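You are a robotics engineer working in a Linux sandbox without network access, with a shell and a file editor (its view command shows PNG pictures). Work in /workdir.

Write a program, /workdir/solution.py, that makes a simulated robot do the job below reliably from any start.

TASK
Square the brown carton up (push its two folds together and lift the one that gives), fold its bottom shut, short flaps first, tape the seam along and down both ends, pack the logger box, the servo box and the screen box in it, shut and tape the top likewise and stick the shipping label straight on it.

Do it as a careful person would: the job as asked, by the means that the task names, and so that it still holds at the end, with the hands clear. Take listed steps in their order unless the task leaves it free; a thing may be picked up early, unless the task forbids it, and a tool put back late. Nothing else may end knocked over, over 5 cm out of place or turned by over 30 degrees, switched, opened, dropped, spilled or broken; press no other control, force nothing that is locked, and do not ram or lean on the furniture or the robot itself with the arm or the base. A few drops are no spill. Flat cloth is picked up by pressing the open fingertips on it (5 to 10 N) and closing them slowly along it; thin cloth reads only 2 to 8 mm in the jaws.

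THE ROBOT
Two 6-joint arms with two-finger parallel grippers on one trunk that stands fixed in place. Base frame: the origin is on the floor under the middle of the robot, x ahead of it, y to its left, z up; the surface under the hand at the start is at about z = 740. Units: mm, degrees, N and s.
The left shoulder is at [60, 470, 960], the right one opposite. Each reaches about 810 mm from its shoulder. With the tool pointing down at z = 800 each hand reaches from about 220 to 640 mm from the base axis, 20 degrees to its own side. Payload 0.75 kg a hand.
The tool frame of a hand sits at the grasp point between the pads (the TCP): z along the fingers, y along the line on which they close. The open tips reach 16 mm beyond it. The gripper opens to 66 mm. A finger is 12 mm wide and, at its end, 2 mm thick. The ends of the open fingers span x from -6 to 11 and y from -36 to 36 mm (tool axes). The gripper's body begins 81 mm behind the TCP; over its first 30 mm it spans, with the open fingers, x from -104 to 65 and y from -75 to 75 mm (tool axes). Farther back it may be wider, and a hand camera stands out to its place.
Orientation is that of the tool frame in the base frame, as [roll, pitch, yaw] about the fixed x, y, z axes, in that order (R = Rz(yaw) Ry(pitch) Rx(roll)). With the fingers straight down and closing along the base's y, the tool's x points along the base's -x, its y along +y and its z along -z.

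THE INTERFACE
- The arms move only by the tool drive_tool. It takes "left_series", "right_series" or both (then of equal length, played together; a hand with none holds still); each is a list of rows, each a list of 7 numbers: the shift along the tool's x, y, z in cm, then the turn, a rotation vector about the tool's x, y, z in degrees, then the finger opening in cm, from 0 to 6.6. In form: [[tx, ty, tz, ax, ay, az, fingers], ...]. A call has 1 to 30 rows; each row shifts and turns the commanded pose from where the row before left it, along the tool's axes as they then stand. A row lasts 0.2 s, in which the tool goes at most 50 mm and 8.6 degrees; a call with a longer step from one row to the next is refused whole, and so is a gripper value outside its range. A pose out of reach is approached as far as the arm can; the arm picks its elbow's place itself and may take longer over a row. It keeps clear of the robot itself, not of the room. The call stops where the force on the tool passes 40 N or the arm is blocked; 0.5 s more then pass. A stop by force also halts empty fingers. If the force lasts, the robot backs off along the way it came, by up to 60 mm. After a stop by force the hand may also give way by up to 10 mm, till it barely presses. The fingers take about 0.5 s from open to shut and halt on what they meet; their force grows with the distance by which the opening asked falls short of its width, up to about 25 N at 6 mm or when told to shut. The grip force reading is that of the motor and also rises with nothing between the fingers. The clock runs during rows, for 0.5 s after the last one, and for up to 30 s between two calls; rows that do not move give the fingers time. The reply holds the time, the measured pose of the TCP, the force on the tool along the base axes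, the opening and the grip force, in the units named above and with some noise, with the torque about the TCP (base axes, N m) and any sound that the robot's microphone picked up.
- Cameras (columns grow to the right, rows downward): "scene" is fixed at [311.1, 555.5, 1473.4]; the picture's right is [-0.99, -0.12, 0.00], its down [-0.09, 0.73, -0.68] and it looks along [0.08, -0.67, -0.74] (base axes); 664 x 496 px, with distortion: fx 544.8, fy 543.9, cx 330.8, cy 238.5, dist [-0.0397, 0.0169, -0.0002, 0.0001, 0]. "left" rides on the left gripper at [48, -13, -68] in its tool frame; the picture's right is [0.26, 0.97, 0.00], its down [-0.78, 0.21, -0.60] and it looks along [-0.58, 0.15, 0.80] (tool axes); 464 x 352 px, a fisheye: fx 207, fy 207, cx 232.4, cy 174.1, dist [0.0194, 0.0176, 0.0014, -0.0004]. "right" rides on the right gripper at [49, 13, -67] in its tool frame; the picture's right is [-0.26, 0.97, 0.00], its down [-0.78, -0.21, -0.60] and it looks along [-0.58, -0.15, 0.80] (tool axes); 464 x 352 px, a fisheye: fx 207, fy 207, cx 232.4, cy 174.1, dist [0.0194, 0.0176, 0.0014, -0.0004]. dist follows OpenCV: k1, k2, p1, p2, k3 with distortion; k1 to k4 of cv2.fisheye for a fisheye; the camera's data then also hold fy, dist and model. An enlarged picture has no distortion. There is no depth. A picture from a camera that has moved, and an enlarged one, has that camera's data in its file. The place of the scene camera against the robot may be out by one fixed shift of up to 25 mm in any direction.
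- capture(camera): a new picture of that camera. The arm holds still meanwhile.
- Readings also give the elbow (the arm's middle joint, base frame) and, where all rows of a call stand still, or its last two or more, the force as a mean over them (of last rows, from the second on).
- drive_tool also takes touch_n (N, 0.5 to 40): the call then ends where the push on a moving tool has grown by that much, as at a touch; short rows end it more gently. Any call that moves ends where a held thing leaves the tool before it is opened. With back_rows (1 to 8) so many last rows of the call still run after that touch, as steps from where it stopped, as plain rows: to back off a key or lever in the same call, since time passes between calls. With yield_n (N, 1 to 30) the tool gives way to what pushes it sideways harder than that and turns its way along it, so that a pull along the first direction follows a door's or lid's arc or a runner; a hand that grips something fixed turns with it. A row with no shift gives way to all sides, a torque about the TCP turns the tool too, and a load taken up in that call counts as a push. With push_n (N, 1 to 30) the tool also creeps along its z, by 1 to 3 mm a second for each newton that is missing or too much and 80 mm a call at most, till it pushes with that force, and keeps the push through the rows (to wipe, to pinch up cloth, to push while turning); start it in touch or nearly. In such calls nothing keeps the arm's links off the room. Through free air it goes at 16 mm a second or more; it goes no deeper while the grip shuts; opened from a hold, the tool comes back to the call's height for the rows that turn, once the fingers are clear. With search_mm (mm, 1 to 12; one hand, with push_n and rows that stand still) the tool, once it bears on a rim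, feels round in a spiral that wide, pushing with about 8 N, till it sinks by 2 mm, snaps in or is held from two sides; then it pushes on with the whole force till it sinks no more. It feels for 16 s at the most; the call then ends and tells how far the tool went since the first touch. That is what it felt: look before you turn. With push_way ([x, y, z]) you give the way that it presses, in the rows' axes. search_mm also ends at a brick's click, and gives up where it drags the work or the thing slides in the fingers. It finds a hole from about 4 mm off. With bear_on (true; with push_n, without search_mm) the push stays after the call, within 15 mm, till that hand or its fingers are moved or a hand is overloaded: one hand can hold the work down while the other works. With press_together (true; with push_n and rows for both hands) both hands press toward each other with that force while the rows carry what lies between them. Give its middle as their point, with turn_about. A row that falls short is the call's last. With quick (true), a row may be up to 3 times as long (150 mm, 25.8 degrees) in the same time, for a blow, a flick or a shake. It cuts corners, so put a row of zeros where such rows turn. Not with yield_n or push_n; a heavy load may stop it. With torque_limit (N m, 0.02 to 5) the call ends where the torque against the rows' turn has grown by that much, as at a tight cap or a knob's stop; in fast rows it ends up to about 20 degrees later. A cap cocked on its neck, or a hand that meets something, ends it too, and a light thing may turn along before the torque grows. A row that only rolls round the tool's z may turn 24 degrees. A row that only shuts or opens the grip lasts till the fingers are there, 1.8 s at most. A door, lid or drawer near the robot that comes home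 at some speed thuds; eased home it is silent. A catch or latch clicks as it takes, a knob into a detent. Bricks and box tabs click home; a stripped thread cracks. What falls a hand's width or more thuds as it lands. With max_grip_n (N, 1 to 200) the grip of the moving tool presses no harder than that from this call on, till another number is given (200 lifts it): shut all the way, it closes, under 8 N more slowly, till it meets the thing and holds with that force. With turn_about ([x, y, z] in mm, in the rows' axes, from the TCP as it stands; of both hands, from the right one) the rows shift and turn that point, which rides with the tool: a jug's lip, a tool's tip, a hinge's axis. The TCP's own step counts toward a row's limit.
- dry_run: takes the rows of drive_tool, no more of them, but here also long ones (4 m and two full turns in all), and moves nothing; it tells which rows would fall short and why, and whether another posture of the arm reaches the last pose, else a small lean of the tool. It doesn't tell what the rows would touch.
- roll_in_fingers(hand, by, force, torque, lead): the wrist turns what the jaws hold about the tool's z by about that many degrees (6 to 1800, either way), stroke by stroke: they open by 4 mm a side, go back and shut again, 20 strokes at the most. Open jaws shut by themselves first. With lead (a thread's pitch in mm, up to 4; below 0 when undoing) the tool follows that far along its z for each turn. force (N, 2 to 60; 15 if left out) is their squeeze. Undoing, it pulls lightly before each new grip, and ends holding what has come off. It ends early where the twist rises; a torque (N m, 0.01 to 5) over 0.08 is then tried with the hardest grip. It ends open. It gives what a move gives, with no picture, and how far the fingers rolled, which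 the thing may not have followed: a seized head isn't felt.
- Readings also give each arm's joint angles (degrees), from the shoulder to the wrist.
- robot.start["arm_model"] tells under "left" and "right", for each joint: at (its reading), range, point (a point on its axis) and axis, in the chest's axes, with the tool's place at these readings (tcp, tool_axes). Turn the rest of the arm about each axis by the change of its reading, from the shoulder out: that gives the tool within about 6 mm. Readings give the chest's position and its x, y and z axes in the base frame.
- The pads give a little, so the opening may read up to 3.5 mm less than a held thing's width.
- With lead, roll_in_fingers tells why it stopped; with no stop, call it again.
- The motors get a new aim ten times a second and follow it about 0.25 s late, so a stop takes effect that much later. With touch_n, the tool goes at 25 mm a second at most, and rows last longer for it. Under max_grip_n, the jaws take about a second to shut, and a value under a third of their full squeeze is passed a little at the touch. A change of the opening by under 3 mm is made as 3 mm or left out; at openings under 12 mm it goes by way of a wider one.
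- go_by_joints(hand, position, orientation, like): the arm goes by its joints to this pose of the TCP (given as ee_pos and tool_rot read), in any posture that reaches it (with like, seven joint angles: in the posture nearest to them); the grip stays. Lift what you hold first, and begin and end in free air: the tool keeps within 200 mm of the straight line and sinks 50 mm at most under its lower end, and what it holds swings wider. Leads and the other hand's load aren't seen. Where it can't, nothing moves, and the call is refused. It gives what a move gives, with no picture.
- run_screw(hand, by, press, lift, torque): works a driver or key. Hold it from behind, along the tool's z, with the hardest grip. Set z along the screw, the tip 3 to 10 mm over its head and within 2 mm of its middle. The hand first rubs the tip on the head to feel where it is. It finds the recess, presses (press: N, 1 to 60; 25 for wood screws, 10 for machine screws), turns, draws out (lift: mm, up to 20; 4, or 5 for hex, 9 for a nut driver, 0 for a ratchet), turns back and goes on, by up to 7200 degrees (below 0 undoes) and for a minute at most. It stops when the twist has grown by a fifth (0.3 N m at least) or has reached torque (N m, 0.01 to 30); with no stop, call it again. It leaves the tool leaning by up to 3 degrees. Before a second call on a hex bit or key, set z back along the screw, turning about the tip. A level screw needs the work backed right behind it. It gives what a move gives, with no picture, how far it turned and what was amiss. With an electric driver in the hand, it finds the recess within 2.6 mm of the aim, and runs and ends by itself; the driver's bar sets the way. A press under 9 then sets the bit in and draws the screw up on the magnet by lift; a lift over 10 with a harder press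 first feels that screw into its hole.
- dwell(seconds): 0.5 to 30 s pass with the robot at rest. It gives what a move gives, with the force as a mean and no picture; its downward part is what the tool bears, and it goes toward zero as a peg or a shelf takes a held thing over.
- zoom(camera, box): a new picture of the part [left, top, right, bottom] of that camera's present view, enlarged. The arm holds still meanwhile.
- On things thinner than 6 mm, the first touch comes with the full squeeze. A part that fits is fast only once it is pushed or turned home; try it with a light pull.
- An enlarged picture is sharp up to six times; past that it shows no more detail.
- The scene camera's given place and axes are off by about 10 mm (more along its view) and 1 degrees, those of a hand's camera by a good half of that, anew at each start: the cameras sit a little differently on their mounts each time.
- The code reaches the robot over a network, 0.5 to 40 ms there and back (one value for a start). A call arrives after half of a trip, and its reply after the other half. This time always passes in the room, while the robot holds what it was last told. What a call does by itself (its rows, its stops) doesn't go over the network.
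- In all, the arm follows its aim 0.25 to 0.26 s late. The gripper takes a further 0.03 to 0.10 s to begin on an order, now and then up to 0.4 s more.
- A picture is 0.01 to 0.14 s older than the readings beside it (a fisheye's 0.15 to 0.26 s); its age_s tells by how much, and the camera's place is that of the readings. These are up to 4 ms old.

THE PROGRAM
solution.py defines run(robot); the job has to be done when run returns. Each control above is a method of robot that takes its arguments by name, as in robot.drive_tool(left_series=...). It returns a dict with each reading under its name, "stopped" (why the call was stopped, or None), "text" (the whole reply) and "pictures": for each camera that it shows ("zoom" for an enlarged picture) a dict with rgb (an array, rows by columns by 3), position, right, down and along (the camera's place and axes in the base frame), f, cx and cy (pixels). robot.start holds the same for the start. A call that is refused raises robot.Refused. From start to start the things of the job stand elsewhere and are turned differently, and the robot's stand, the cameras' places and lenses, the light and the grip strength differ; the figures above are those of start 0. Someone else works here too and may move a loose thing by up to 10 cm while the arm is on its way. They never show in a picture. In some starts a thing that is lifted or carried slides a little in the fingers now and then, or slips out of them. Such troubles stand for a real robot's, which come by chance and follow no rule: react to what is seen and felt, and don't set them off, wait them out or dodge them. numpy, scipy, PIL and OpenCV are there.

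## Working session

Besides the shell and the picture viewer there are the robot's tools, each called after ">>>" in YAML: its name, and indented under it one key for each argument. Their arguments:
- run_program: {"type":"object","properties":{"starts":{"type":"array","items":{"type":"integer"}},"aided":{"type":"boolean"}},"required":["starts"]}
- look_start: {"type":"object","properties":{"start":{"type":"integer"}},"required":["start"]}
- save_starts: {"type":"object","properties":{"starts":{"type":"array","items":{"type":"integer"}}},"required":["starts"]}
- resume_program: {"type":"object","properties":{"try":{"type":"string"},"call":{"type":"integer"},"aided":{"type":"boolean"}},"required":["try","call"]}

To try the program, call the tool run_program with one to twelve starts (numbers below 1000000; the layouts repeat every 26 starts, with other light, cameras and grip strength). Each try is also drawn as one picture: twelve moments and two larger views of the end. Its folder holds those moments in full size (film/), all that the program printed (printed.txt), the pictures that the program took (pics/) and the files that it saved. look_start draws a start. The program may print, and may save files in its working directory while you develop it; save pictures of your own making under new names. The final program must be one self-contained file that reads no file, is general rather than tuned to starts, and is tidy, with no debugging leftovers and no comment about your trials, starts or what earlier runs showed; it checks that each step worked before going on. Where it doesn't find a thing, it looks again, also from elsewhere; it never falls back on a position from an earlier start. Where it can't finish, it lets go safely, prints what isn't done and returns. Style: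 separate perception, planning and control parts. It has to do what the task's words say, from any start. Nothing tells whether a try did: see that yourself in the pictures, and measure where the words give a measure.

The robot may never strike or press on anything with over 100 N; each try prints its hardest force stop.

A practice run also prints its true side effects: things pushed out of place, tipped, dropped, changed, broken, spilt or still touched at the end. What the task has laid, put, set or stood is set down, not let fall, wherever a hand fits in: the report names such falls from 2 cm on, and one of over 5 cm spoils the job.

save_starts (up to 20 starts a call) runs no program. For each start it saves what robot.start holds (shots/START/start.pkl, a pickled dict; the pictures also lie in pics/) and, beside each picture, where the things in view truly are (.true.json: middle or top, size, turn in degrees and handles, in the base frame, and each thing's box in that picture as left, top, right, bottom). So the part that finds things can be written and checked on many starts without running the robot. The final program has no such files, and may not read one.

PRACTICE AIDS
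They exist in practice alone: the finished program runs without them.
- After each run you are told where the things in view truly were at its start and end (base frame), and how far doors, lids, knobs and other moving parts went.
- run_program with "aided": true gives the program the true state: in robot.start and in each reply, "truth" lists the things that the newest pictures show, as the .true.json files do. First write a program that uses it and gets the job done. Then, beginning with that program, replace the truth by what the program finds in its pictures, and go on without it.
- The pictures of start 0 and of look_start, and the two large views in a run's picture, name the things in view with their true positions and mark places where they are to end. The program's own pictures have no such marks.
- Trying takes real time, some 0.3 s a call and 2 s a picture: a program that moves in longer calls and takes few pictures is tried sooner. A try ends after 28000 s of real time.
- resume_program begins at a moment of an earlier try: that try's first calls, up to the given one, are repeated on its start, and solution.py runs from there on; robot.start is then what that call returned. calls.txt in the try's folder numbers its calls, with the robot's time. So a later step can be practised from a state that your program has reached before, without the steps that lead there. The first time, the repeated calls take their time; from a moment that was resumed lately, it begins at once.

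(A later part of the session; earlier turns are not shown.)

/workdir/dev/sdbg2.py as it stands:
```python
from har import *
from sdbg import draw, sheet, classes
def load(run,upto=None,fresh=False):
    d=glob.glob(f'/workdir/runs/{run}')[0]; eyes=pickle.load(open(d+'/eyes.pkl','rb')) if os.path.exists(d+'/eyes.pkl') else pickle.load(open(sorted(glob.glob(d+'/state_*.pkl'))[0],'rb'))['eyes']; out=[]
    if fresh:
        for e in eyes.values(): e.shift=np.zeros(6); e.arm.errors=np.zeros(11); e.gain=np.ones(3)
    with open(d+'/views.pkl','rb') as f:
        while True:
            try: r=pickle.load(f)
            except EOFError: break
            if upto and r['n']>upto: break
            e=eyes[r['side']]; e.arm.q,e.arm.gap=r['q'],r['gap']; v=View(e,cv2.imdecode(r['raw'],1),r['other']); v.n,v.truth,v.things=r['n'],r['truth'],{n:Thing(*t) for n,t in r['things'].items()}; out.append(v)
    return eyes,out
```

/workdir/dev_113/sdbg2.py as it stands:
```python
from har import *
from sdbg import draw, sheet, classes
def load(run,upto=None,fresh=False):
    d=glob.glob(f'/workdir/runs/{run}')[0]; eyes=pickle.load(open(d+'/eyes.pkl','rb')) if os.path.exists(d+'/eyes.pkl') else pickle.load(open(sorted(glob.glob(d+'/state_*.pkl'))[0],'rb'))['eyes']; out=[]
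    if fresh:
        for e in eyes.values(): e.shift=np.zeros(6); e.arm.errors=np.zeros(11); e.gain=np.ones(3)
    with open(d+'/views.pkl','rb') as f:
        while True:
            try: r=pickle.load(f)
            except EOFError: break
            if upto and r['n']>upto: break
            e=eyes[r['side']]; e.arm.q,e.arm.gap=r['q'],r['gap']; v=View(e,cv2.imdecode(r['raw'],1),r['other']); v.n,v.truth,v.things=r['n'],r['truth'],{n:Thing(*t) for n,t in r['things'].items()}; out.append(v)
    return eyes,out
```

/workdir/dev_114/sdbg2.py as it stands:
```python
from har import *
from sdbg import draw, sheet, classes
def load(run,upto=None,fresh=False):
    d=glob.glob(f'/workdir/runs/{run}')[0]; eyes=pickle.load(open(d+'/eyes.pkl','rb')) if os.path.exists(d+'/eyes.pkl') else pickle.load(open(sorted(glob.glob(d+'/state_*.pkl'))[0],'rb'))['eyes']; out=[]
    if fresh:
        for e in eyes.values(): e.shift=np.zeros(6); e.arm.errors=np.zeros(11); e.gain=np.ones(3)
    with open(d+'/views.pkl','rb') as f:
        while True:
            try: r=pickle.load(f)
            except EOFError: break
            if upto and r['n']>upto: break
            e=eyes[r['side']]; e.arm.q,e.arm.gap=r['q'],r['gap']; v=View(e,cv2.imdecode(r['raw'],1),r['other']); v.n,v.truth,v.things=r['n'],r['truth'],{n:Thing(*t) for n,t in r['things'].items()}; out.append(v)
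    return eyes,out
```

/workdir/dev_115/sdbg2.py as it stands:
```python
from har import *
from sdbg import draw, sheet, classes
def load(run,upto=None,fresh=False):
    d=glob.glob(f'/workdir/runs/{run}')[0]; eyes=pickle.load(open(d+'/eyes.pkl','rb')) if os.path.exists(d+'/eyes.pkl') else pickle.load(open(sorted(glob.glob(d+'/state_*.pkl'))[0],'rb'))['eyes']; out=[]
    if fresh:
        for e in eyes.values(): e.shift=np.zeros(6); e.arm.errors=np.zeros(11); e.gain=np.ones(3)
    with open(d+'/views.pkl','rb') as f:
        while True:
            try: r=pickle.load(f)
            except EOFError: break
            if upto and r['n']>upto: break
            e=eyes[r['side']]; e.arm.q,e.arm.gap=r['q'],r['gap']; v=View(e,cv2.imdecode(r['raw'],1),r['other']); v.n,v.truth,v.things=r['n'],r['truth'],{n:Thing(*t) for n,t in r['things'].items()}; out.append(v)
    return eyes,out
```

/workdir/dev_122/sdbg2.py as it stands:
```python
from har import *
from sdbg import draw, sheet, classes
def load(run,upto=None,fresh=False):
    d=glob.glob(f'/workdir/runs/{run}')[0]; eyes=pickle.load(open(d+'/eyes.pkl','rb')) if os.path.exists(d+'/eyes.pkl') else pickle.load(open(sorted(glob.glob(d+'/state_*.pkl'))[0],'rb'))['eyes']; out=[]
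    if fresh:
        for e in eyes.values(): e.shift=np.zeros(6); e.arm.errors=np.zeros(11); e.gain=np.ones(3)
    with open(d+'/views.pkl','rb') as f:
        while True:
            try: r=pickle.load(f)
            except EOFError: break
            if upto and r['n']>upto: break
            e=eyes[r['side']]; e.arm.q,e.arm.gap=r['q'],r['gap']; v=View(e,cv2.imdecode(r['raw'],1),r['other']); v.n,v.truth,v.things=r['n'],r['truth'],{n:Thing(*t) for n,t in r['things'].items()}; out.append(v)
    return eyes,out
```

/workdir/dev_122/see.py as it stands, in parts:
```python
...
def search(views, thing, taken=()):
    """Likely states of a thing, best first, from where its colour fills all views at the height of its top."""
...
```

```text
truly, at the start (base frame, mm): brown carton middle [395.0, -150.0, 742.0], turned -51.0 degrees; logger box middle [448.0, 79.0, 760.0], turned -79.0 degrees; brown carton inside top [365.0, -175.0, 818.0], turned -51.0 degrees; servo box middle [322.0, 131.0, 757.0], turned -38.0 degrees; screen box middle [634.0, -120.0, 755.0], turned 149.0 degrees; shipping label middle [669.0, -407.0, 815.0], turned -95.0 degrees; brown carton back bottom flap middle [425.0, -320.0, 751.0], turned to 0.0 degrees (shut 90.0, open 0.0); brown carton left top flap middle [435.0, -73.0, 748.0], turned to 0.0 degrees (shut 90.0, open 0.0); brown carton back wall middle [490.0, -267.0, 751.0], turned to 178.0 degrees (shut 90.0, open 0.0); brown carton left wall middle [373.0, -123.0, 748.0], turned to 2.0 degrees (shut 90.0, open 0.0); brown carton front top flap middle [461.0, -98.0, 742.0], turned to 0.0 degrees (shut 90.0, open 0.0); red tape gun middle [442.0, -580.0, 769.0], turned 2.0 degrees; brown carton front bottom flap middle [330.0, -203.0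, 742.0], turned to 0.0 degrees (shut 90.0, open 0.0); brown carton left bottom flap middle [311.0, -173.0, 748.0], turned to 0.0 degrees (shut 90.0, open 0.0); brown carton back top flap middle [555.0, -214.0, 751.0], turned to 0.0 degrees (shut 90.0, open 0.0); label feeder middle [695.0, -409.0, 777.0], turned -95.0 degrees
truly, at the end (base frame, mm): brown carton middle [252.0, -1.0, 787.0], turned 90.0 degrees; logger box middle [335.0, -37.0, 767.0], turned -92.0 degrees; servo box middle [353.0, 30.0, 763.0], turned 90.0 degrees; screen box middle [723.0, -200.0, 755.0], turned 177.0 degrees; shipping label middle [669.0, -407.0, 815.0], turned -95.0 degrees; brown carton right top flap middle [328.0, 114.0, 867.0], turned to -0.0 degrees (shut 90.0, open 0.0); brown carton left top flap middle [329.0, -109.0, 867.0], turned to 0.6 degrees (shut 90.0, open 0.0); brown carton front top flap middle [253.0, -1.0, 871.0], turned to 1.4 degrees (shut 90.0, open 0.0); brown carton right wall middle [328.0, 114.0, 787.0], turned to 87.5 degrees (shut 90.0, open 0.0); brown carton left wall middle [329.0, -109.0, 787.0], turned to 87.5 degrees (shut 90.0, open 0.0); brown carton back top flap middle [405.0, 6.0, 871.0], turned to 0.2 degrees (shut 90.0, open 0.0); brown carton right bottom flap middle [330.0, 76.0, 746.0], turned to 89.9 degrees (shut 90.0, open 0.0); brown carton left bottom flap middle [327.0, -71.0, 746.0], turned to 89.8 degrees (shut 90.0, open 0.0); brown carton back wall middle [405.0, 6.0, 787.0], turned to 92.5 degrees (shut 90.0, open 0.0); brown carton front bottom flap middle [290.0, -1.0, 742.0], turned to 90.2 degrees (shut 90.0, open 0.0); brown carton back bottom flap middle [367.0, 6.0, 742.0], turned to 90.2 degrees (shut 90.0, open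 0.0)
truly, parts that move: brown carton back bottom flap turns from 90 (shut) to 0 (open) degrees: 0 at the start, -1.9 to 90.3 on the way, 90.2 at the end; brown carton left top flap turns from 90 (shut) to 0 (open) degrees: 0 at the start, 0 to 0.6 on the way, 0.6 at the end; brown carton back wall turns from 90 (shut) to 0 (open) degrees: 178 at the start, 45 to 178 on the way, 92.5 at the end; brown carton left wall turns from 90 (shut) to 0 (open) degrees: 2 at the start, 2 to 135 on the way, 87.5 at the end; brown carton front top flap turns from 90 (shut) to 0 (open) degrees: 0 at the start, -2.3 to 5.7 on the way, 1.4 at the end; brown carton front bottom flap turns from 90 (shut) to 0 (open) degrees: 0 at the start, 0 to 90.3 on the way, 90.2 at the end; brown carton left bottom flap turns from 90 (shut) to 0 (open) degrees: 0 at the start, 0 to 93.3 on the way, 89.8 at the end; brown carton back top flap turns from 90 (shut) to 0 (open) degrees: 0 at the start, -1.3 to 4.4 on the way, 0.2 at the end
FAILED packing the screen box: the screen box does not go into the carton retries 4 | 742 calls 1136s sim 1282s real

start 1052: the program ran to its end; ended at 1290 s after 878 calls; force stops 0; side effects: none; picture: runs/123_start1052/film.png
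truly, at the start (base frame, mm): logger box middle [338.0, 125.0, 760.0], turned -104.0 degrees; brown carton inside top [334.0, -73.0, 818.0], turned -109.0 degrees; servo box middle [603.0, 108.0, 757.0], turned -154.0 degrees; screen box middle [590.0, -15.0, 755.0], turned -20.0 degrees; shipping label middle [566.0, -303.0, 815.0], turned -71.0 degrees; brown carton back top flap middle [402.0, -255.0, 751.0], turned to 0.0 degrees (shut 90.0, open 0.0); brown carton back wall middle [323.0, -228.0, 751.0], turned to 178.0 degrees (shut 90.0, open 0.0); brown carton back bottom flap middle [243.0, -201.0, 751.0], turned to 0.0 degrees (shut 90.0, open 0.0); brown carton front top flap middle [450.0, -113.0, 742.0], turned to 0.0 degrees (shut 90.0, open 0.0); label feeder middle [590.0, -295.0, 777.0], turned -71.0 degrees; brown carton left bottom flap middle [307.0, -27.0, 748.0], turned to 0.0 degrees (shut 90.0, open 0.0); brown carton left top flap middle [458.0, -79.0, 748.0], turned to 0.0 degrees (shut 90.0, open 0.0); brown carton left wall middle [382.0, -53.0, 748.0], turned to 2.0 degrees (shut 90.0, open 0.0); brown carton front bottom flap middle [292.0, -59.0, 742.0], turned to 0.0 degrees (shut 90.0, open 0.0); red tape gun middle [493.0, -520.0, 769.0], turned 9.0 degrees
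truly, at the end (base frame, mm): brown carton middle [400.0, 39.0, 787.0], turned -12.0 degrees; shipping label middle [379.0, -69.0, 835.0], turned -103.0 degrees; red tape gun middle [497.0, -522.0, 769.0], turned 9.0 degrees; brown carton back wall middle [374.0, -112.0, 787.0], turned to 92.6 degrees (shut 90.0, open 0.0); brown carton back top flap middle [382.0, -75.0, 833.0], turned to 90.2 degrees (shut 90.0, open 0.0); label feeder middle [590.0, -295.0, 777.0], turned -71.0 degrees; yellow cloth middle [577.0, 342.0, 763.0], its own corners [[670.0, 352.0, 741.0], [631.0, 289.0, 741.0], [522.0, 301.0, 741.0], [547.0, 438.0, 750.0]], 22% lying open; brown carton right top flap middle [458.0, -54.0, 829.0], turned to 89.9 degrees (shut 90.0, open 0.0); brown carton left top flap middle [315.0, -20.0, 829.0], turned to 89.9 degrees (shut 90.0, open 0.0); brown carton left wall middle [277.0, -13.0, 787.0], turned to 87.4 degrees (shut 90.0, open 0.0); brown carton right wall middle [496.0, -60.0, 787.0], turned to 87.4 degrees (shut 90.0, open 0.0); brown carton front top flap middle [392.0, 2.0, 833.0], turned to 90.2 degrees (shut 90.0, open 0.0)
truly, parts that move: brown carton back top flap turns from 90 (shut) to 0 (open) degrees: 0 at the start, -1.9 to 90.3 on the way, 90.2 at the end; brown carton back wall turns from 90 (shut) to 0 (open) degrees: 178 at the start, 45 to 178 on the way, 92.6 at the end; brown carton back bottom flap turns from 90 (shut) to 0 (open) degrees: 0 at the start, -1.9 to 90.3 on the way, 90 at the end; brown carton front top flap turns from 90 (shut) to 0 (open) degrees: 0 at the start, -3.2 to 90.3 on the way, 90.2 at the end; brown carton left bottom flap turns from 90 (shut) to 0 (open) degrees: 0 at the start, 0 to 95.8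 on the way, 89.7 at the end; brown carton left top flap turns from 90 (shut) to 0 (open) degrees: 0 at the start, 0 to 93 on the way, 89.9 at the end; brown carton left wall turns from 90 (shut) to 0 (open) degrees: 2 at the start, 2 to 135 on the way, 87.4 at the end; brown carton front bottom flap turns from 90 (shut) to 0 (open) degrees: 0 at the start, 0 to 90.3 on the way, 90 at the end
ok retries 0 | 876 calls 1290s sim 1562s real

start 1054: the program ran to its end; ended at 1335 s after 902 calls; force stops 0; side effects: none; picture: runs/123_start1054/film.png
truly, at the start (base frame, mm): brown carton middle [310.0, -8.0, 742.0], turned -83.0 degrees; logger box middle [601.0, -40.0, 760.0], turned 56.0 degrees; brown carton inside top [270.0, -12.0, 818.0], turned -83.0 degrees; servo box middle [397.0, 181.0, 757.0], turned -157.0 degrees; screen box middle [576.0, -185.0, 755.0], turned 62.0 degrees; shipping label middle [590.0, -322.0, 815.0], turned -97.0 degrees; brown carton back wall middle [327.0, -157.0, 751.0], turned to 178.0 degrees (shut 90.0, open 0.0); brown carton back bottom flap middle [243.0, -166.0, 751.0], turned to 0.0 degrees (shut 90.0, open 0.0); brown carton back top flap middle [410.0, -147.0, 751.0], turned to 0.0 degrees (shut 90.0, open 0.0); brown carton left wall middle [306.0, 27.0, 748.0], turned to 2.0 degrees (shut 90.0, open 0.0); brown carton left bottom flap middle [226.0, 18.0, 748.0], turned to 0.0 degrees (shut 90.0, open 0.0); brown carton left top flap middle [385.0, 36.0, 748.0], turned to 0.0 degrees (shut 90.0, open 0.0); brown carton front bottom flap middle [226.0, -17.0, 742.0], turned to 0.0 degrees (shut 90.0, open 0.0); brown carton front top flap middle [393.0, 2.0, 742.0], turned to 0.0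 degrees (shut 90.0, open 0.0); label feeder middle [616.0, -325.0, 777.0], turned -97.0 degrees
truly, at the end (base frame, mm): brown carton middle [396.0, 41.0, 787.0], turned -13.0 degrees; shipping label middle [374.0, -68.0, 835.0], turned -103.0 degrees; red tape gun middle [426.0, -531.0, 769.0], turned 2.0 degrees; brown carton back wall middle [368.0, -111.0, 787.0], turned to 92.6 degrees (shut 90.0, open 0.0); brown carton back top flap middle [377.0, -73.0, 833.0], turned to 90.2 degrees (shut 90.0, open 0.0); yellow cloth middle [577.0, 342.0, 763.0], its own corners [[670.0, 352.0, 741.0], [631.0, 289.0, 741.0], [522.0, 301.0, 741.0], [547.0, 438.0, 750.0]], 22% lying open; label feeder middle [616.0, -325.0, 777.0], turned -97.0 degrees; brown carton right top flap middle [453.0, -53.0, 829.0], turned to 89.9 degrees (shut 90.0, open 0.0); brown carton left top flap middle [310.0, -17.0, 829.0], turned to 89.9 degrees (shut 90.0, open 0.0); brown carton left wall middle [273.0, -11.0, 787.0], turned to 87.4 degrees (shut 90.0, open 0.0); brown carton front top flap middle [387.0, 3.0, 833.0], turned to 90.2 degrees (shut 90.0, open 0.0); brown carton right wall middle [491.0, -60.0, 787.0], turned to 87.4 degrees (shut 90.0, open 0.0)
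truly, parts that move: brown carton back wall turns from 90 (shut) to 0 (open) degrees: 178 at the start, 45 to 178 on the way, 92.6 at the end; brown carton back bottom flap turns from 90 (shut) to 0 (open) degrees: 0 at the start, -1.9 to 90.3 on the way, 90 at the end; brown carton back top flap turns from 90 (shut) to 0 (open) degrees: 0 at the start, -1.9 to 90.3 on the way, 90.2 at the end; brown carton left wall turns from 90 (shut) to 0 (open) degrees: 2 at the start, 2 to 135 on the way, 87.4 at the end; brown carton left bottom flap turns from 90 (shut) to 0 (open) degrees: 0 at the start, 0 to 94.1 on the way, 89.7 at the end; brown carton left top flap turns from 90 (shut) to 0 (open) degrees: 0 at the start, 0 to 92.3 on the way, 89.9 at the end; brown carton front bottom flap turns from 90 (shut) to 0 (open) degrees: 0 at the start, 0 to 90.3 on the way, 90 at the end; brown carton front top flap turns from 90 (shut) to 0 (open) degrees: 0 at the start, -2 to 90.3 on the way, 90.2 at the end
ok retries 0 | 900 calls 1335s sim 1580s real
```

```bash
cd /workdir; for d in runs/123_*; do echo "$d: $(grep -h "RETRY\|REFUSED\|STOP" $d/log.txt | grep -v "left the" | cut -c1-120 | tr '\n' '|')"; done | cut -c1-700; grep -n "stage\|push\|left \[\|review\|screen\|=====" runs/123_start1051/log.txt | cut -c1-170 | head -50
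```

```text
runs/123_start1040: [823 1206s] REFUSED go_by_joints : it found no way there; nothing moved|[825 1215s] REFUSED go_by_joints : it found no way there; nothing moved|
runs/123_start1041: [812 1204s] REFUSED go_by_joints : it found no way there; nothing moved|
runs/123_start1042: [126 171s] REFUSED go_by_joints : it found no way there; nothing moved|[204 256s] STOP drive_tool stopped in row 1 (left hand): force at 41 N |[429 607s] RETRY the tape gun is not in the hand|[552 787s] RETRY the tape gun is not in the hand|[1106 1622s] REFUSED go_by_joints : it found no way there; nothing moved|[1108 1631s] REFUSED go_by_joints : it found no way there; nothing moved|
runs/123_start1043: [825 1210s] REFUSED go_by_joints : it found no way there; nothing moved|[826 1216s] REFUSED go_by_joints : it found no way there; nothing moved|
runs/123_start1044: [874 1252s] REFUSED go_by_joints : it found no way there; nothing moved|[875 1258s] REFUSED go_by_joints : it found no way there; nothing moved|
runs/123_start1045: [443 620s] RETRY the tape does not stick all along|
runs/123_start1046: [793 1175s] REFUSED go_by_joints : it found no way there; nothing moved|[795 1182s] REFUSED go_by_joints : it found no way there; nothing moved|
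runs/123_start1047: [157 221s] REFUSED go_by_joints : it found no way there; nothing moved|[851 1268s] REFUSED go_by_joints : it found no way there; nothing moved|[852 1275s] REFUSED go_by_joints : it found no way there; nothing moved|
runs/123_start1048: [191 264s] REFUSED go_by_joints : it found no way there; nothing moved|[873 1285s] STOP drive_tool stopped in row 10 (right hand): force at 40 N |[910 1331s] REFUSED go_by_joints : it found no way there; nothing moved|[911 1337s] REFUSED go_by_joints : it found no way there; nothing moved|
runs/123_start1051: [674 994s] RETRY the screen box does not go into the carton|[698 1044s] RETRY the screen box does not go into the carton|[720 1090s] RETRY the screen box does not go into the carton|[742 1136s] RETRY the screen box does not go into the carton|
runs/123_start1052: [143 192s] REFUSED go_by_joints : it found no way there; nothing moved|[818 1196s] REFUSED go_by_joints : it found no way there; nothing moved|
runs/123_start1054: [838 1233s] REFUSED go_by_joints : it found no way there; nothing moved|[839 1240s] REFUSED go_by_joints : it found no way there; nothing moved|
1:[0 0s] ===== finding the things
2:[66 74s] left [1.0 0.2 0.1 -1.6 -1.0 -1.0 -1.6 0.4 -0.9 0.2 -0.5] [7.8 -0.7 -4.0 -0.1 -0.3 0.0] right [-0.6 0.2 0.4 0.8 1.3 -3.5 1.7 -0.6 -0.7 0.1 -0.3] [-0.1 -0.3 -3.8
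8:[66 74s]   see screen box [630.7 -123.3 148.7] share 0.97 
10:[66 74s] ===== making room
11:[66 74s] stage logger box left [460.0 430.0 760.0] off 0.00 h 35.00 room 50.54 tilt 0.00 2
18:[86 113s] stage servo box left [340.0 520.0 757.0] off 0.00 h 65.00 room 39.70 tilt 0.00 4
25:[108 148s] left []
31:[123 167s] left []
37:[140 188s] push screen box right push_box [630.7 -123.3 148.7]
39:[145 196s]   see screen box [634.7 -118.3 142.7] share 1.00 
40:[148 198s]   see screen box [634.0 -119.2 142.6] share 1.00 
41:[148 198s] push screen box right push_box [634.0 -119.2 142.6]
43:[151 202s]   see screen box [634.6 -118.9 142.7] share 1.00 
45:[160 214s] pushed | R [679 -134 781] e[-2 3 1 0 0 0] F[-8 -2 -1] g66
46:[164 218s]   see screen box [666.2 -163.4 129.6] share 1.00 
47:[164 218s] left []
57:[193 259s] push screen box right push_box [666.2 -163.4 129.6]
59:[198 267s]   see screen box [666.7 -163.2 129.6] share 1.00 
61:[204 276s] pushed | R [640 -233 782] e[1 -1 1 0 -1 -0] F[5 3 -3] g66
62:[208 280s]   see screen box [686.6 -185.2 150.3] share 1.00 
63:[208 280s] push screen box right push_box [686.6 -185.2 150.3]
65:[211 286s]   see screen box [686.3 -184.7 150.1] share 0.88 
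67:[218 296s] pushed | R [673 -264 783] e[3 1 5 0 -1 0] F[-4 -2 2] g66
68:[222 302s]   see screen box [705.9 -196.6 -194.9] share 1.00 
69:[222 302s] push screen box right push_box [705.9 -196.6 -194.9]
71:[225 310s]   see screen box [706.1 -196.1 -194.8] share 0.97 
73:[234 321s] pushed | R [690 -244 780] e[-0 1 -1 -0 0 0] F[4 0 -3] g66
74:[238 326s]   see screen box [716.0 -201.0 -186.8] share 0.97 
75:[238 326s] left ['screen box']
76:[259 352s] review [] 0.96 0.87 1.00 0.97 0.91
78:[259 352s] ===== squaring the carton
79:[259 352s] push screen box right push_box [714.9 -201.0 -186.6]
81:[262 360s]   see screen box [716.0 -200.7 -186.7] share 0.95 
83:[268 368s] pushed | R [686 -252 782] e[-0 4 2 0 -0 0] F[3 2 -3] g66
84:[272 373s]   see screen box [719.3 -202.9 -182.9] share 1.00 
85:[272 373s] left ['screen box']
86:[293 398s] review [] 0.95 0.87 1.00 1.00 0.92
91:[321 427s] pushed -43 | L [316 210 752] e[2 21 3 0 -0 4] F[6 18 4] g0 | R [317 -185 757] e[4 -34 -1 -2 -0 -6] F[6 -31 4] g0
101:[343 480s] ===== standing the carton up
108:[368 520s] ===== folding the short bottom flaps
122:[418 601s] ===== shutting and taping the bottom
186:[565 818s] ===== turning the carton on its end
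194:[593 861s] ===== turning the carton on its bottom
201:[617 900s] ===== bringing the carton before the robot
207:[635 925s] ===== packing the logger box
216:[657 961s] ===== packing the servo box
225:[674 994s] ===== packing the screen box
226:[674 994s] left ['screen box']
227:[674 994s] left ['screen box']
228:[674 994s] left ['screen box']
```

View /workdir/runs/123_start1051/film.png

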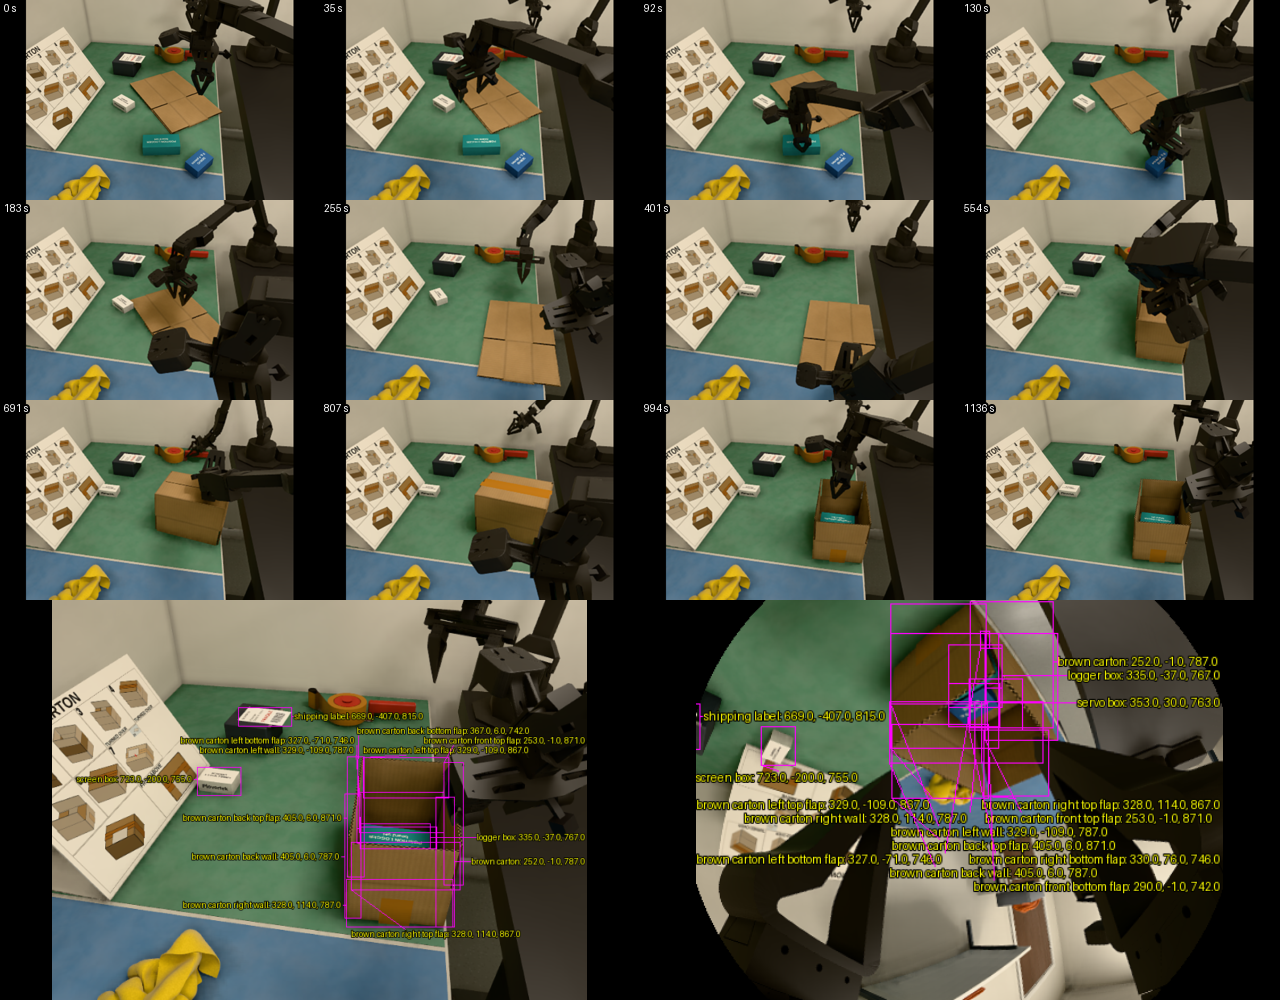

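```bash
cd /workdir && (sh tmp/F > tmp/F.out 2>&1 &) ; grep -B4 -A4 "STOP.*force" runs/123_start1042/log.txt runs/123_start1048/log.txt -h | cut -c1-200; echo; grep -B9 -A7 "RETRY" runs/123_start1042/log.txt | cut -c1-170; echo; grep -B3 -A4 "RETRY" runs/123_start1045/log.txt | cut -c1-170
```

```text
[180 228s] enter left 41 [23.8 15.9 136.1 84.9 42.2 -50.3]
[181 231s] enter right 41 [25.0 16.2 135.6 85.6 41.7 -49.8]
[187 237s]   see carton [328.8 78.3 -88.9 2.5] share 0.88 
[192 244s] tip on table 1.12 0.13
[204 256s] STOP drive_tool stopped in row 1 (left hand): force at 41 N 
[204 256s]   at | L [314 205 752] e[-0 6 3 -0 -0 -0] F[2 1 2] g0 | R [324 -188 757] e[2 -12 -2 -1 -0 -2] F[2 0 -1] g0
[204 256s]   q [24.2 32.8 134.4 106.6 43.4 -72.4] [28.2 31.7 131.8 101.3 40.4 -67.6]
[210 260s] pushed -40 | L [315 206 752] e[1 10 -0 -0 -0 0] F[-10 25 27] g0 | R [327 -185 756] e[5 -30 -2 -2 1 -4] F[10 -18 -12] g0
[211 263s] lifted | L [315 206 752] e[0 10 -0 -0 -0 0] F[-12 25 27] g0 | R [327 -182 782] e[5 -28 -1 -2 1 -5] F[9 -17 -8] g0
--
[861 1256s] roll [-150.0 70.0 55.0] [0.0 0.0 0.0] e [-0.7 -1.4 2.6] [0.2 0.3 0.1] F [-4.3 -1.8 -3.3] M [-1.7 2.7 2.0] gap 22.10
[864 1262s] enter right 13 [-6.3 4.0 114.7 23.9 20.6 148.6]
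[868 1278s] STOP drive_tool stopped in row 7 (right hand): the held thing left the tool
[868 1278s] >> heard: thud
[873 1285s] STOP drive_tool stopped in row 10 (right hand): force at 40 N 
[873 1285s]   at | L [303 397 1001] e[1 -1 0 0 0 -0] F[0 -0 0] g66 | R [557 -501 795] e[16 -8 -21 0 -4 -1] F[0 0 -1] g0
[873 1285s]   q [16.0 -19.2 121.5 1.6 77.4 16.5] [-8.8 30.1 119.5 155.7 19.5 22.9]
[878 1291s]   see tape gun [576.3 -468.7 12.6] share 0.87 
[888 1302s] tape ##################################################################### 3 0.89

[410 581s] roll [132.0 26.0 79.0] [0.0 0.0 0.0] e [-0.6 -0.2 -3.0] [-0.4 -0.3 0.1] F [-1.9 1.4 -5.8] M [1.1 -1.6 0.7] gap 21.70
[412 582s]   gun [1.2 0.9 0.2 1.8 -0.5 -0.5] share 0.61 gap 21.70
[413 583s] roll [108.0 24.0 79.0] [0.0 0.0 0.0] e [-0.6 -1.1 -1.6] [-0.2 -0.2 0.2] F [-7.0 4.3 -1.9] M [-3.2 2.1 1.1] gap 21.70
[417 588s] >> heard: rip
[417 588s] roll [108.0 13.3 79.0] [-0.0 -0.0 -16.0] e [4.3 4.9 -2.7] [0.8 -0.8 -0.3] F [-6.4 7.0 3.0] M [2.4 -2.2 -0.7] gap 21.70
[418 590s] roll [45.0 13.3 79.0] [-0.0 -0.0 -16.0] e [15.9 33.9 -18.0] [4.5 -3.4 0.9] F [-15.3 21.4 1.0] M [9.4 -0.1 -9.0] gap 24.80
[421 598s] >> heard: snap
[421 598s] roll [-100.0 13.3 79.0] [-0.0 -0.0 -16.0] e [9.5 46.8 11.3] [9.2 -0.5 2.2] F [-12.6 18.5 14.0] M [14.1 -2.3 -14.0] gap 33.60
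[429 607s]   gun [-4.7 0.1 -9.4 3.8 33.7 -6.2] share 0.17 gap 35.70
[429 607s] RETRY the tape gun is not in the hand
[433 618s] enter right 26 [-22.1 -20.5 140.9 45.8 27.9 121.3]
[443 643s]   see tape gun [455.9 -514.7 2.7] share 0.83 
[461 668s]   see carton [349.6 -54.9 -101.2 88.6 89.9 90.0 90.0 90.1] share 0.97 
[461 668s] overlaid 860.50 [304.8 -39.7 -94.9 88.6 89.9 90.0 90.0 90.1]
[467 674s]   see carton [305.4 -41.6 -95.9 92.5 85.1 90.0 86.3 90.3] share 0.94 
[476 683s] tape .......................................................#############? 3 0.84
[476 683s] enter left 34 [32.1 20.0 125.1 -72.6 -68.7 33.5]
--
[537 763s]   see carton [351.3 -54.1 -101.4 92.3 90.0 90.0 89.6 90.1] share 0.89 
[537 763s] gun grasp 43 0
[537 763s] enter right 19 [-17.8 -1.8 145.1 107.5 14.5 56.6]
[542 770s]   see tape gun [456.4 -514.8 2.6] share 0.89 
[546 778s] gripped | R [417 -533 766] e[1 0 1 -0 -0 -0] F[2 -0 2] g22
[546 778s] 12.20
[548 782s] 24.50
[549 785s] STOP drive_tool stopped in row 9 (right hand): the held thing left the tool
[552 787s]   gun [0.2 -0.2 -6.7 1.1 8.4 -1.4] share 0.05 gap 0.00
[552 787s] RETRY the tape gun is not in the hand
[571 814s]   see carton [351.3 -54.1 -101.4 92.3 90.0 90.0 89.6 90.1] share 0.89 
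[571 814s] overlaid 860.50 [351.3 -54.1 -101.4 92.3 90.0 90.0 89.6 90.1]
[577 820s]   see carton [350.1 -55.8 -101.7 92.5 90.0 90.0 87.3 89.7] share 0.94 
[586 830s] tape .......................................................#############? 3 0.89
[586 830s] enter left 41 [46.8 11.6 86.3 -132.6 -58.4 17.8]
[589 836s] enter right 19 [42.9 28.3 45.3 0.0 106.4 54.7]
[595 842s]   see carton [348.9 -55.0 -101.8 92.5 89.2 90.0 87.6 89.7] share 0.98 

[422 586s] enter right 13 [2.8 -17.1 133.7 -17.0 31.1 -159.5]
[434 611s]   see tape gun [454.6 -477.6 -9.8] share 0.92 
[443 620s] tape ########################################################............. 3 0.92
[443 620s] RETRY the tape does not stick all along
[460 641s]   see carton [351.1 -53.2 -102.6 92.5 88.4 90.0 87.1 90.1] share 0.92 
[460 641s] overlaid 860.50 [351.1 -53.2 -102.6 92.5 88.4 90.0 87.1 90.1]
[466 648s]   see carton [351.4 -53.4 -102.0 92.3 84.5 90.0 84.9 89.9] share 0.93 
[475 656s] tape #########################################################............ 3 0.92
```

```bash
cd /workdir && grep -h "roll \[108.0 13.3\|roll \[45.0" runs/123_*/log.txt | awk '{print $4,$11,$12,$13,"F",$18,$19,$20,$NF}' | paste - - | cut -c1-120; sed -n '/shutting and taping the bottom/,/RETRY/p' runs/123_start1042/log.txt | cut -c1-175 | head -32; sed -n '/RETRY/,$p' runs/123_start1045/log.txt | grep "tape \|=====" | head -5
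```

```text
[108.0 [1.6 -0.9 1.0] F [-12.8 9.1 11.5] 21.80	[45.0 [3.9 3.9 1.0] F [-10.7 7.9 11.1] 21.80
[108.0 [1.0 1.1 -0.2] F [1.8 -1.8 9.2] 21.80	[45.0 [4.0 4.0 0.3] F [-11.4 9.2 7.4] 21.80
[108.0 [1.2 0.3 0.4] F [-9.1 8.9 9.7] 21.80	[45.0 [3.0 4.3 0.7] F [-9.7 7.0 10.0] 21.80
[108.0 [0.9 1.3 2.8] F [-6.9 6.7 15.3] 21.80	[45.0 [5.1 3.5 3.0] F [-9.3 8.6 8.0] 21.80
[108.0 [4.3 4.9 -2.7] F [-6.4 7.0 3.0] 21.70	[45.0 [15.9 33.9 -18.0] F [-15.3 21.4 1.0] 24.80
[108.0 [1.0 -1.2 0.4] F [-14.5 11.1 11.0] 21.70	[45.0 [2.8 1.9 0.6] F [-11.6 9.0 8.9] 21.70
[108.0 [1.7 -1.1 -0.5] F [-2.7 2.4 6.6] 21.70	[45.0 [4.0 3.3 -0.1] F [-12.8 10.1 7.5] 21.70
[108.0 [1.6 0.5 -0.6] F [-11.8 10.8 11.6] 21.70	[45.0 [2.2 3.2 -0.4] F [-11.2 9.9 9.4] 21.70
[108.0 [1.3 -1.7 -1.7] F [-2.3 2.3 5.4] 21.70	[45.0 [3.4 4.1 -1.6] F [-11.8 7.8 5.2] 21.70
[108.0 [2.3 -1.3 0.5] F [-3.8 4.0 3.9] 22.00	[45.0 [3.9 2.8 0.3] F [-11.2 9.3 9.6] 22.00
[108.0 [0.2 1.0 -1.2] F [-7.4 6.8 10.0] 22.00	[45.0 [3.5 5.1 -0.7] F [-11.1 9.7 7.2] 21.60
[108.0 [1.8 -0.2 -1.1] F [-11.9 8.5 10.9] 21.90	[45.0 [3.8 3.1 -0.7] F [-10.2 7.6 8.9] 21.90
[108.0 [0.9 -1.2 -0.3] F [-11.1 10.0 11.2] 21.90	[45.0 [2.9 3.6 -0.2] F [-9.0 7.7 10.3] 21.90
[108.0 [1.3 -0.5 -2.0] F [-6.8 5.5 10.5] 21.90	[45.0 [4.1 2.0 -1.7] F [-10.6 8.5 6.0] 21.90
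[108.0 [2.2 -0.8 1.1] F [-0.4 0.4 1.4] 21.80	[45.0 [3.1 3.4 1.2] F [-10.9 8.1 10.6] 21.80
[108.0 [0.0 0.7 0.0] F [-6.9 6.0 11.7] 21.80	[45.0 [3.7 2.7 0.5] F [-6.8 6.0 5.1] 21.80
[108.0 [1.8 -0.4 -0.5] F [-11.5 9.0 9.4] 21.90	[45.0 [4.0 2.5 -0.3] F [-9.8 7.5 8.9] 21.90
[108.0 [-1.3 1.0 -1.8] F [-5.9 4.7 12.8] 21.90	[45.0 [3.4 4.0 -1.6] F [-10.5 7.3 6.6] 21.90
[108.0 [1.3 -0.7 0.0] F [-5.2 4.3 6.2] 21.60	[45.0 [3.7 5.8 0.1] F [-8.5 8.9 10.5] 21.60
[108.0 [0.8 -0.0 -1.7] F [-3.3 1.5 7.8] 21.80	[45.0 [4.3 4.1 -1.2] F [-6.5 7.3 5.0] 21.80
[108.0 [0.4 0.5 0.9] F [-12.6 8.5 12.2] 21.70	[45.0 [2.2 5.8 0.8] F [-9.5 8.2 10.4] 21.70
[108.0 [2.5 -0.0 0.9] F [-12.8 9.3 10.6] 21.80	[45.0 [4.2 3.7 0.9] F [-9.8 7.9 11.5] 21.80
[108.0 [1.3 0.5 0.1] F [-1.5 1.3 9.5] 21.80	[45.0 [2.4 3.9 -0.2] F [-11.5 9.8 8.3] 21.80
[108.0 [2.1 -1.1 1.1] F [-11.1 9.6 11.4] 21.60	[45.0 [4.5 4.1 1.2] F [-9.7 8.2 10.7] 21.60
[108.0 [0.6 -1.0 0.3] F [-5.2 4.4 9.9] 21.60	[45.0 [3.3 2.0 0.5] F [-10.1 8.4 7.8] 21.60
[311 440s] ===== shutting and taping the bottom
[312 441s] enter right 27 [50.5 41.0 33.7 9.3 93.4 -37.1]
[316 446s]   see carton [320.8 -1.8 -1.7 88.9 47.7 79.6 0.7 80.8] share 0.65 
[325 458s] pinched 2.40 25.80
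[335 475s]   see carton [348.0 -54.7 -101.3 89.0 48.1 79.6 0.3 81.1] share 0.91 
[335 475s] enter left 41 [47.0 11.0 87.2 -132.6 -57.8 18.0]
[338 481s] enter right 18 [43.1 28.4 45.0 0.0 106.6 54.5]
[344 487s]   see carton [347.2 -54.0 -101.3 89.0 47.3 79.6 0.5 81.5] share 0.87 
[353 497s] pinned | L [305 -13 919] e[1 -1 -0 -1 -0 0] F[4 -1 13] g0 | R [411 -139 1012] e[-1 -0 1 0 -0 0] F[-4 -3 -0] g35
[365 509s] both | L [305 -12 919] e[1 -0 -0 -1 -0 0] F[1 -0 13] g0 | R [426 -69 924] e[0 0 0 1 -1 -1] F[20 16 8] g35
[372 520s] left only | L [291 -95 949] e[2 -2 -0 -0 0 1] F[3 -3 21] g66 | R [407 -158 1053] e[-0 -1 -1 0 -0 0] F[7 7 4] g35
[376 524s]   see carton [349.6 -54.9 -101.2 88.6 89.9 90.0 90.0 90.1] share 0.97 
[376 524s] gun grasp 43 4
[376 524s] enter right 25 [-21.8 -5.0 149.3 101.1 19.6 62.4]
[381 530s]   see tape gun [432.7 -515.8 -1.1] share 0.82 
[390 544s] gripped | R [390 -534 765] e[0 -2 -0 -0 -0 -0] F[1 -2 -1] g23
[390 544s] 12.40
[392 548s] 24.40
[395 552s]   gun [-0.8 -1.1 2.3 0.6 1.3 1.5] share 0.55 gap 21.70
[395 552s] SAVED gun395 call 395
[395 552s] enter right 49 [35.2 25.5 52.0 19.2 68.8 -51.0]
[399 568s] roll [140.0 -50.0 84.0] [0.0 0.0 0.0] e [-1.4 -0.4 -5.2] [-0.3 -0.6 -0.1] F [-10.5 10.0 0.0] M [-2.4 2.5 -0.3] gap 21.70
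[401 569s]   gun [0.4 0.1 1.1 -0.5 0.3 0.2] share 0.58 gap 21.70
[402 571s] roll [133.0 -50.0 84.0] [0.0 0.0 0.0] e [-0.6 0.9 -4.7] [-0.3 -0.4 -0.3] F [-1.6 2.0 -6.2] M [1.3 -1.6 0.5] gap 21.70
[404 573s] roll [125.0 -50.0 84.0] [0.0 0.0 0.0] e [-0.5 -0.3 -1.0] [-0.1 -0.2 0.1] F [-7.1 6.6 -1.8] M [-1.5 2.2 0.4] gap 21.70
[405 574s] roll [125.0 -50.0 84.0] [-0.0 -6.5 -0.0] e [-2.9 -3.7 -0.9] [-1.1 -0.0 -0.6] F [-4.3 6.9 -4.4] M [7.6 -0.2 -4.4] gap 21.70
[405 574s] missing 2.51
[406 575s] roll [125.0 -50.0 84.0] [-0.0 -9.0 -0.0] e [-4.2 -8.1 -1.4] [-2.1 -0.1 -0.8] F [-3.5 9.3 -4.1] M [9.5 0.5 -5.8] gap 22.00
[406 575s] missing 1.29
[407 576s] roll [125.0 -50.0 84.0] [-0.0 -10.3 -0.0] e [-6.8 -11.7 -3.5] [-2.7 0.0 -1.2] F [-9.0 13.1 -2.9] M [8.5 1.6 -6.3] gap 22.80
[407 576s] missing 0.83
[408 577s] roll [125.0 -50.0 84.0] [-0.0 -11.1 -0.0] e [-6.8 -12.5 -3.6] [-3.0 0.0 -1.2] F [0.0 6.1 -7.6] M [11.4 -3.5 -5.5] gap 22.80
[443 620s] RETRY the tape does not stick all along
[475 656s] tape #########################################################............ 3 0.92
[519 706s]   see tape gun [454.9 -477.8 -9.7] share 0.81 
[589 820s]   see tape gun [457.3 -477.2 -9.4] share 0.85 
[599 831s] tape #########################################################.########### 3 0.91
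```

```bash
cd /workdir && cat > tmp/w.py <<'E'
import re,sys,glob
for f in sorted(sum((glob.glob(f'runs/{a}*/log.txt') for a in sys.argv[1:]),[])):
    out=[];cur=None
    for l in open(f):
        m=re.search(r'roll \[(\S+) (\S+) (\S+)\] \[(\S+) (\S+) (\S+)\] e \[(\S+) (\S+) (\S+)\] \[(\S+) (\S+) (\S+)\].*gap (\S+)',l)
        if m:
            a,z,p,fx,fy,fz,ex,ey,ez,rx,ry,rz,g=map(float,m.groups())
            er=ey+rx*3.0   # roller ~170 mm under the TCP
            if a==140: cur=[f[9:-8]]
            if cur is None: continue
            if a==125 and z<-10: cur.append(f'{abs(fy):4.1f}:{er:5.1f}/{g:.1f}')
            if a==125 and z==-3: cur.append(f'UP {er:5.1f}/{g:.1f}')
            if a==108 and z<20: cur.append(f'TOP {er:4.1f} z{ez:4.1f}')
        if 'missing' in l and cur is not None and not any('UP' in c for c in cur): cur[-1]+=f'({float(l.split()[-1]):.1f})'
        m=re.search(r'\] tape (\S+)',l)
        if m and cur: print(*cur,m[1][-16:]); cur=None
E
python tmp/w.py 123 116 | cut -c6-190
```

```text
113  0.0:  1.9/21.8  6.5: -4.7/21.8(1.9)  8.4: -9.2/22.1(0.5) UP -11.1/22.1 TOP -0.6 z-0.3 ####.###########
113  0.0:  1.4/21.8  6.5: -4.5/21.8(1.6)  8.1: -7.0/21.9(0.4) UP  -9.7/22.1 TOP  0.2 z-1.1 ####.###########
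123  0.0:  1.4/21.7  6.5: -6.1/22.0(0.5) UP  -8.3/22.0 TOP -1.3 z-0.1 ####.###########
123  0.0:  0.6/21.7  6.5: -6.2/22.0(1.5)  8.0:-11.8/22.4(-0.2) UP -13.6/22.8 TOP -1.8 z-1.4 ####.###########
124  0.0:  1.1/21.8  6.5: -4.9/21.9(2.3)  8.8:-10.6/22.2(0.9)  9.8:-15.0/22.6(0.9) 10.6:-16.4/22.7(1.4) UP -16.6/22.7 TOP -1.2 z 1.8 ####.##########?
124  0.0:  0.2/21.8  6.5: -5.5/21.8(-0.3) UP  -7.3/21.9 TOP -1.5 z 0.8 ##############??
126  0.0:  1.5/21.6  6.5: -3.9/21.9(0.5) UP  -5.8/21.9 TOP -2.5 z-1.0 ####.###########
126  0.0:  1.0/21.6  6.5: -5.2/21.9(0.5) UP  -7.9/21.9 TOP -2.3 z-2.2 ####..##########
127  0.0:  1.8/21.6  6.5: -4.6/21.8(2.6)  9.1:-11.5/22.4(0.9)  9.9:-13.9/22.6(0.4) UP -15.2/22.6 TOP -0.1 z 0.1 ################
127  0.0: -0.6/21.6  6.5: -6.5/21.8(1.4)  7.9: -8.7/22.1(0.4) UP -10.4/22.1 TOP  0.5 z-1.5 ####............
128  0.0:  1.9/21.6  6.5: -3.5/21.9(2.4)  8.9: -8.7/21.9(0.4) UP -12.3/22.2 TOP  0.5 z 0.2 ####.###########
128  0.0:  2.2/21.6  6.5: -3.1/21.9(1.1)  7.6: -5.0/21.9(0.7) UP  -6.7/21.9 TOP  0.4 z-1.3 ####.###########
140  0.0:  1.1/21.7  6.5: -3.1/22.0(1.0)  7.5: -4.6/22.0(0.6) UP  -7.1/22.0 TOP -1.5 z 0.2 ####.###########
1040  0.0:  1.2/21.8  6.5: -5.0/21.8(2.5)  9.0:-10.1/22.2(0.4) UP -11.6/22.2 TOP -2.4 z 1.0 ####.###########
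1040  0.0:  1.1/21.8  6.5: -2.7/21.8(0.1) UP  -4.8/21.8 TOP -0.7 z-0.2 ####.###########
1041  0.0:  1.4/21.8  6.5: -3.4/21.8(1.8)  8.3: -8.0/22.1(-0.1) UP  -9.4/22.1 TOP  0.9 z 0.4 ################
1041  0.0:  2.1/21.8  6.5: -3.8/21.8(2.2)  8.7: -9.3/22.1(1.3) 10.0:-11.8/22.4(0.2) UP -15.0/22.7 TOP  1.0 z 2.8 ####.###########
1042  0.0: -0.6/21.7  6.5: -7.0/21.7(2.5)  9.0:-14.4/22.0(1.3) 10.3:-19.8/22.8(0.8) 11.1:-21.5/22.8(1.5) UP -21.4/22.8 TOP  7.3 z-2.7 ..#############?
1042  0.0: -1.3/21.7  6.5: -7.8/22.0(2.1)  8.6:-11.5/22.0(0.9)  9.5:-15.7/22.4(0.7) 10.3:-17.6/22.8(0.2) UP -21.2/22.8 TOP -1.5 z 0.4 ################
1042  0.0:  1.6/21.7  6.5: -5.3/22.0(1.7)  8.2:-10.5/22.0(1.1)  9.4:-15.4/22.4(1.4) 10.8:-18.1/23.1(-0.1) UP -18.0/23.1 TOP -2.0 z-0.5 ####..######????
1043  0.0:  2.1/21.7  6.5: -7.6/22.0(1.9)  8.4:-14.0/22.6(1.0)  9.4:-17.6/22.9(0.6) UP -19.0/23.2 TOP -0.1 z-0.6 ################
1043  0.0:  1.4/21.7  6.5: -8.2/22.0(1.1)  7.6:-12.7/22.3(1.2)  8.8:-18.3/22.9(1.0)  9.8:-19.5/23.2(0.7) UP -19.7/23.2 TOP -2.3 z-1.7 ####.###########
1044  0.0: -0.0/22.0  6.5: -6.4/22.0(2.0)  8.5:-11.6/22.3(1.0)  9.5:-13.8/22.3(0.0) UP -18.6/23.0 TOP -1.6 z 0.5 ################
1044  0.0:  0.1/21.6  6.5: -7.5/22.0(2.6)  9.2:-17.8/22.7(0.3) UP -19.9/22.7 TOP  1.6 z-1.2 ################
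1045  0.0:  0.2/21.9  6.5: -7.6/21.9(0.4) UP  -9.9/22.1 TOP -2.3 z-1.1 ###.............
1045  0.0:  0.5/21.9  6.5: -8.2/21.9(2.1)  8.6:-15.5/22.7(0.2) UP -18.5/23.0 TOP -3.0 z-0.3 ####.###########
1045  0.0:  0.5/21.9  6.5: -7.0/22.1(1.9)  8.4:-16.9/23.0(1.8) 10.3:-17.3/23.0(1.9) 12.2:-18.7/23.5(-1.5) UP -24.6/24.3 TOP -2.0 z-2.0 ####.##########?
1046  0.0:  1.5/21.8  6.5: -4.8/22.1(2.0)  8.6: -9.7/22.2(1.9) 10.5:-16.9/22.7(0.6) UP -17.0/22.7 TOP  0.4 z 1.1 ####.###########
1046  0.0:  1.4/21.8  6.5: -4.2/21.8(0.1) UP  -6.0/21.9 TOP  1.6 z 0.0 ####.###########
1047  0.0:  1.2/21.8  6.5: -4.4/21.9(2.1)  8.6:-10.2/22.2(1.5) 10.1:-13.9/22.5(-0.4) UP -17.5/22.9 TOP -1.6 z-0.5 ################
1047  0.0:  0.7/21.9  6.5: -5.1/22.0(1.8)  8.3: -9.0/22.1(0.1) UP -13.1/22.4 TOP -1.1 z-1.8 ################
1048  0.0:  1.3/21.6  6.5: -6.6/21.8(2.8)  9.3:-12.2/22.1(0.8) 10.1:-14.8/22.4(1.4) 11.5:-18.8/22.6(-0.1) UP -18.5/22.6 TOP  0.5 z 0.0 ################
1048  0.0:  1.3/21.8  6.5: -6.1/22.1(1.7)  8.2: -9.3/22.1(0.3) UP -10.2/22.1 TOP  1.8 z-1.7 ################
1051  0.0:  1.9/21.7  6.5: -1.2/21.7(1.0)  7.5: -3.6/21.7(1.7)  9.2: -6.5/22.0(-0.0) UP  -9.9/22.0 TOP  0.8 z 0.9 ####.###########
1052  0.0:  1.3/21.8  6.5: -4.3/22.0(0.6) UP  -6.9/22.0 TOP -1.8 z 0.9 ####.###########
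1052  0.0:  0.9/21.8  6.5: -5.7/22.0(2.1)  8.7: -8.8/22.0(-0.2) UP -11.2/22.0 TOP -3.1 z 0.1 ####..##########
1054  0.0:  2.4/21.6  6.5: -4.0/21.9(1.8)  8.2: -5.2/21.9(-0.3) UP  -8.0/21.9 TOP -0.5 z 1.1 ####.###########
1054  0.0:  2.1/21.6  6.5: -1.9/21.6(0.9)  7.4: -4.5/21.9(2.0)  9.5: -9.0/21.9(-0.8) UP -11.0/22.2 TOP -0.1 z 0.3 ####.###########
```

```bash
cd /workdir && cat tmp/raw.py; grep -n "tape #\|RETRY" runs/116_start127/log.txt | cut -c1-120; python - <<'E'
import pickle
for r,lo,hi in (('123_start1045',430,476),('116_start127',800,960)):
    f=open(f'/workdir/runs/{r}/views.pkl','rb'); L=[]
    import sys; sys.path.insert(0,'dev')
    try:
        while 1:
            v=pickle.load(f)
            if lo<=v['n']<=hi: L.append((v['n'],v['side'][0]))
    except EOFError: print(r,L)
E
```

```text
import sys; sys.path.insert(0,'/workdir/dev')
from sdbg2 import *
ims=[]
for spec in sys.argv[1:]:
    run,ns=spec.split(':'); eyes,V=load(run)
    for n in ns.split(','):
        v=min(V,key=lambda v:abs(v.n-int(n))); im=np.uint8(np.clip(v.rgb*1.2,0,1)**.8*255); im=cv2.resize(im,None,fx=1.4,fy=1.4,interpolation=cv2.INTER_CUBIC); cv2.putText(im,f'{run} {v.n} {v.eye.arm.side}',(2,14),0,.5,(255,255,255)); ims.append(im)
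sheet(ims,min(3,len(ims)),w=620)
147:[484 686s] tape ############.######################################################## 3 0.88
276:[828 1198s] tape #########################################################............ 3 0.76
277:[828 1198s] RETRY the tape does not stick all along
281:[859 1234s] tape ############.############################################.########### 3 0.83
123_start1045 [(434, 'r'), (437, 'r'), (440, 'l'), (443, 'l'), (451, 'l'), (454, 'r'), (457, 'l'), (460, 'r'), (463, 'l'), (466, 'r'), (469, 'r'), (472, 'l'), (475, 'l')]
116_start127 [(817, 'r'), (822, 'r'), (825, 'l'), (828, 'l'), (835, 'l'), (838, 'r'), (841, 'l'), (844, 'r'), (847, 'l'), (850, 'r'), (853, 'r'), (856, 'l'), (859, 'l'), (862, 'l'), (865, 'r'), (869, 'r'), (883, 'l'), (930, 'l')]
```

```bash
cd /workdir && python tmp/raw.py 123_start1045:437,469,594 116_start127:822,853 123_start1040:440
```

```text
(no output)
```

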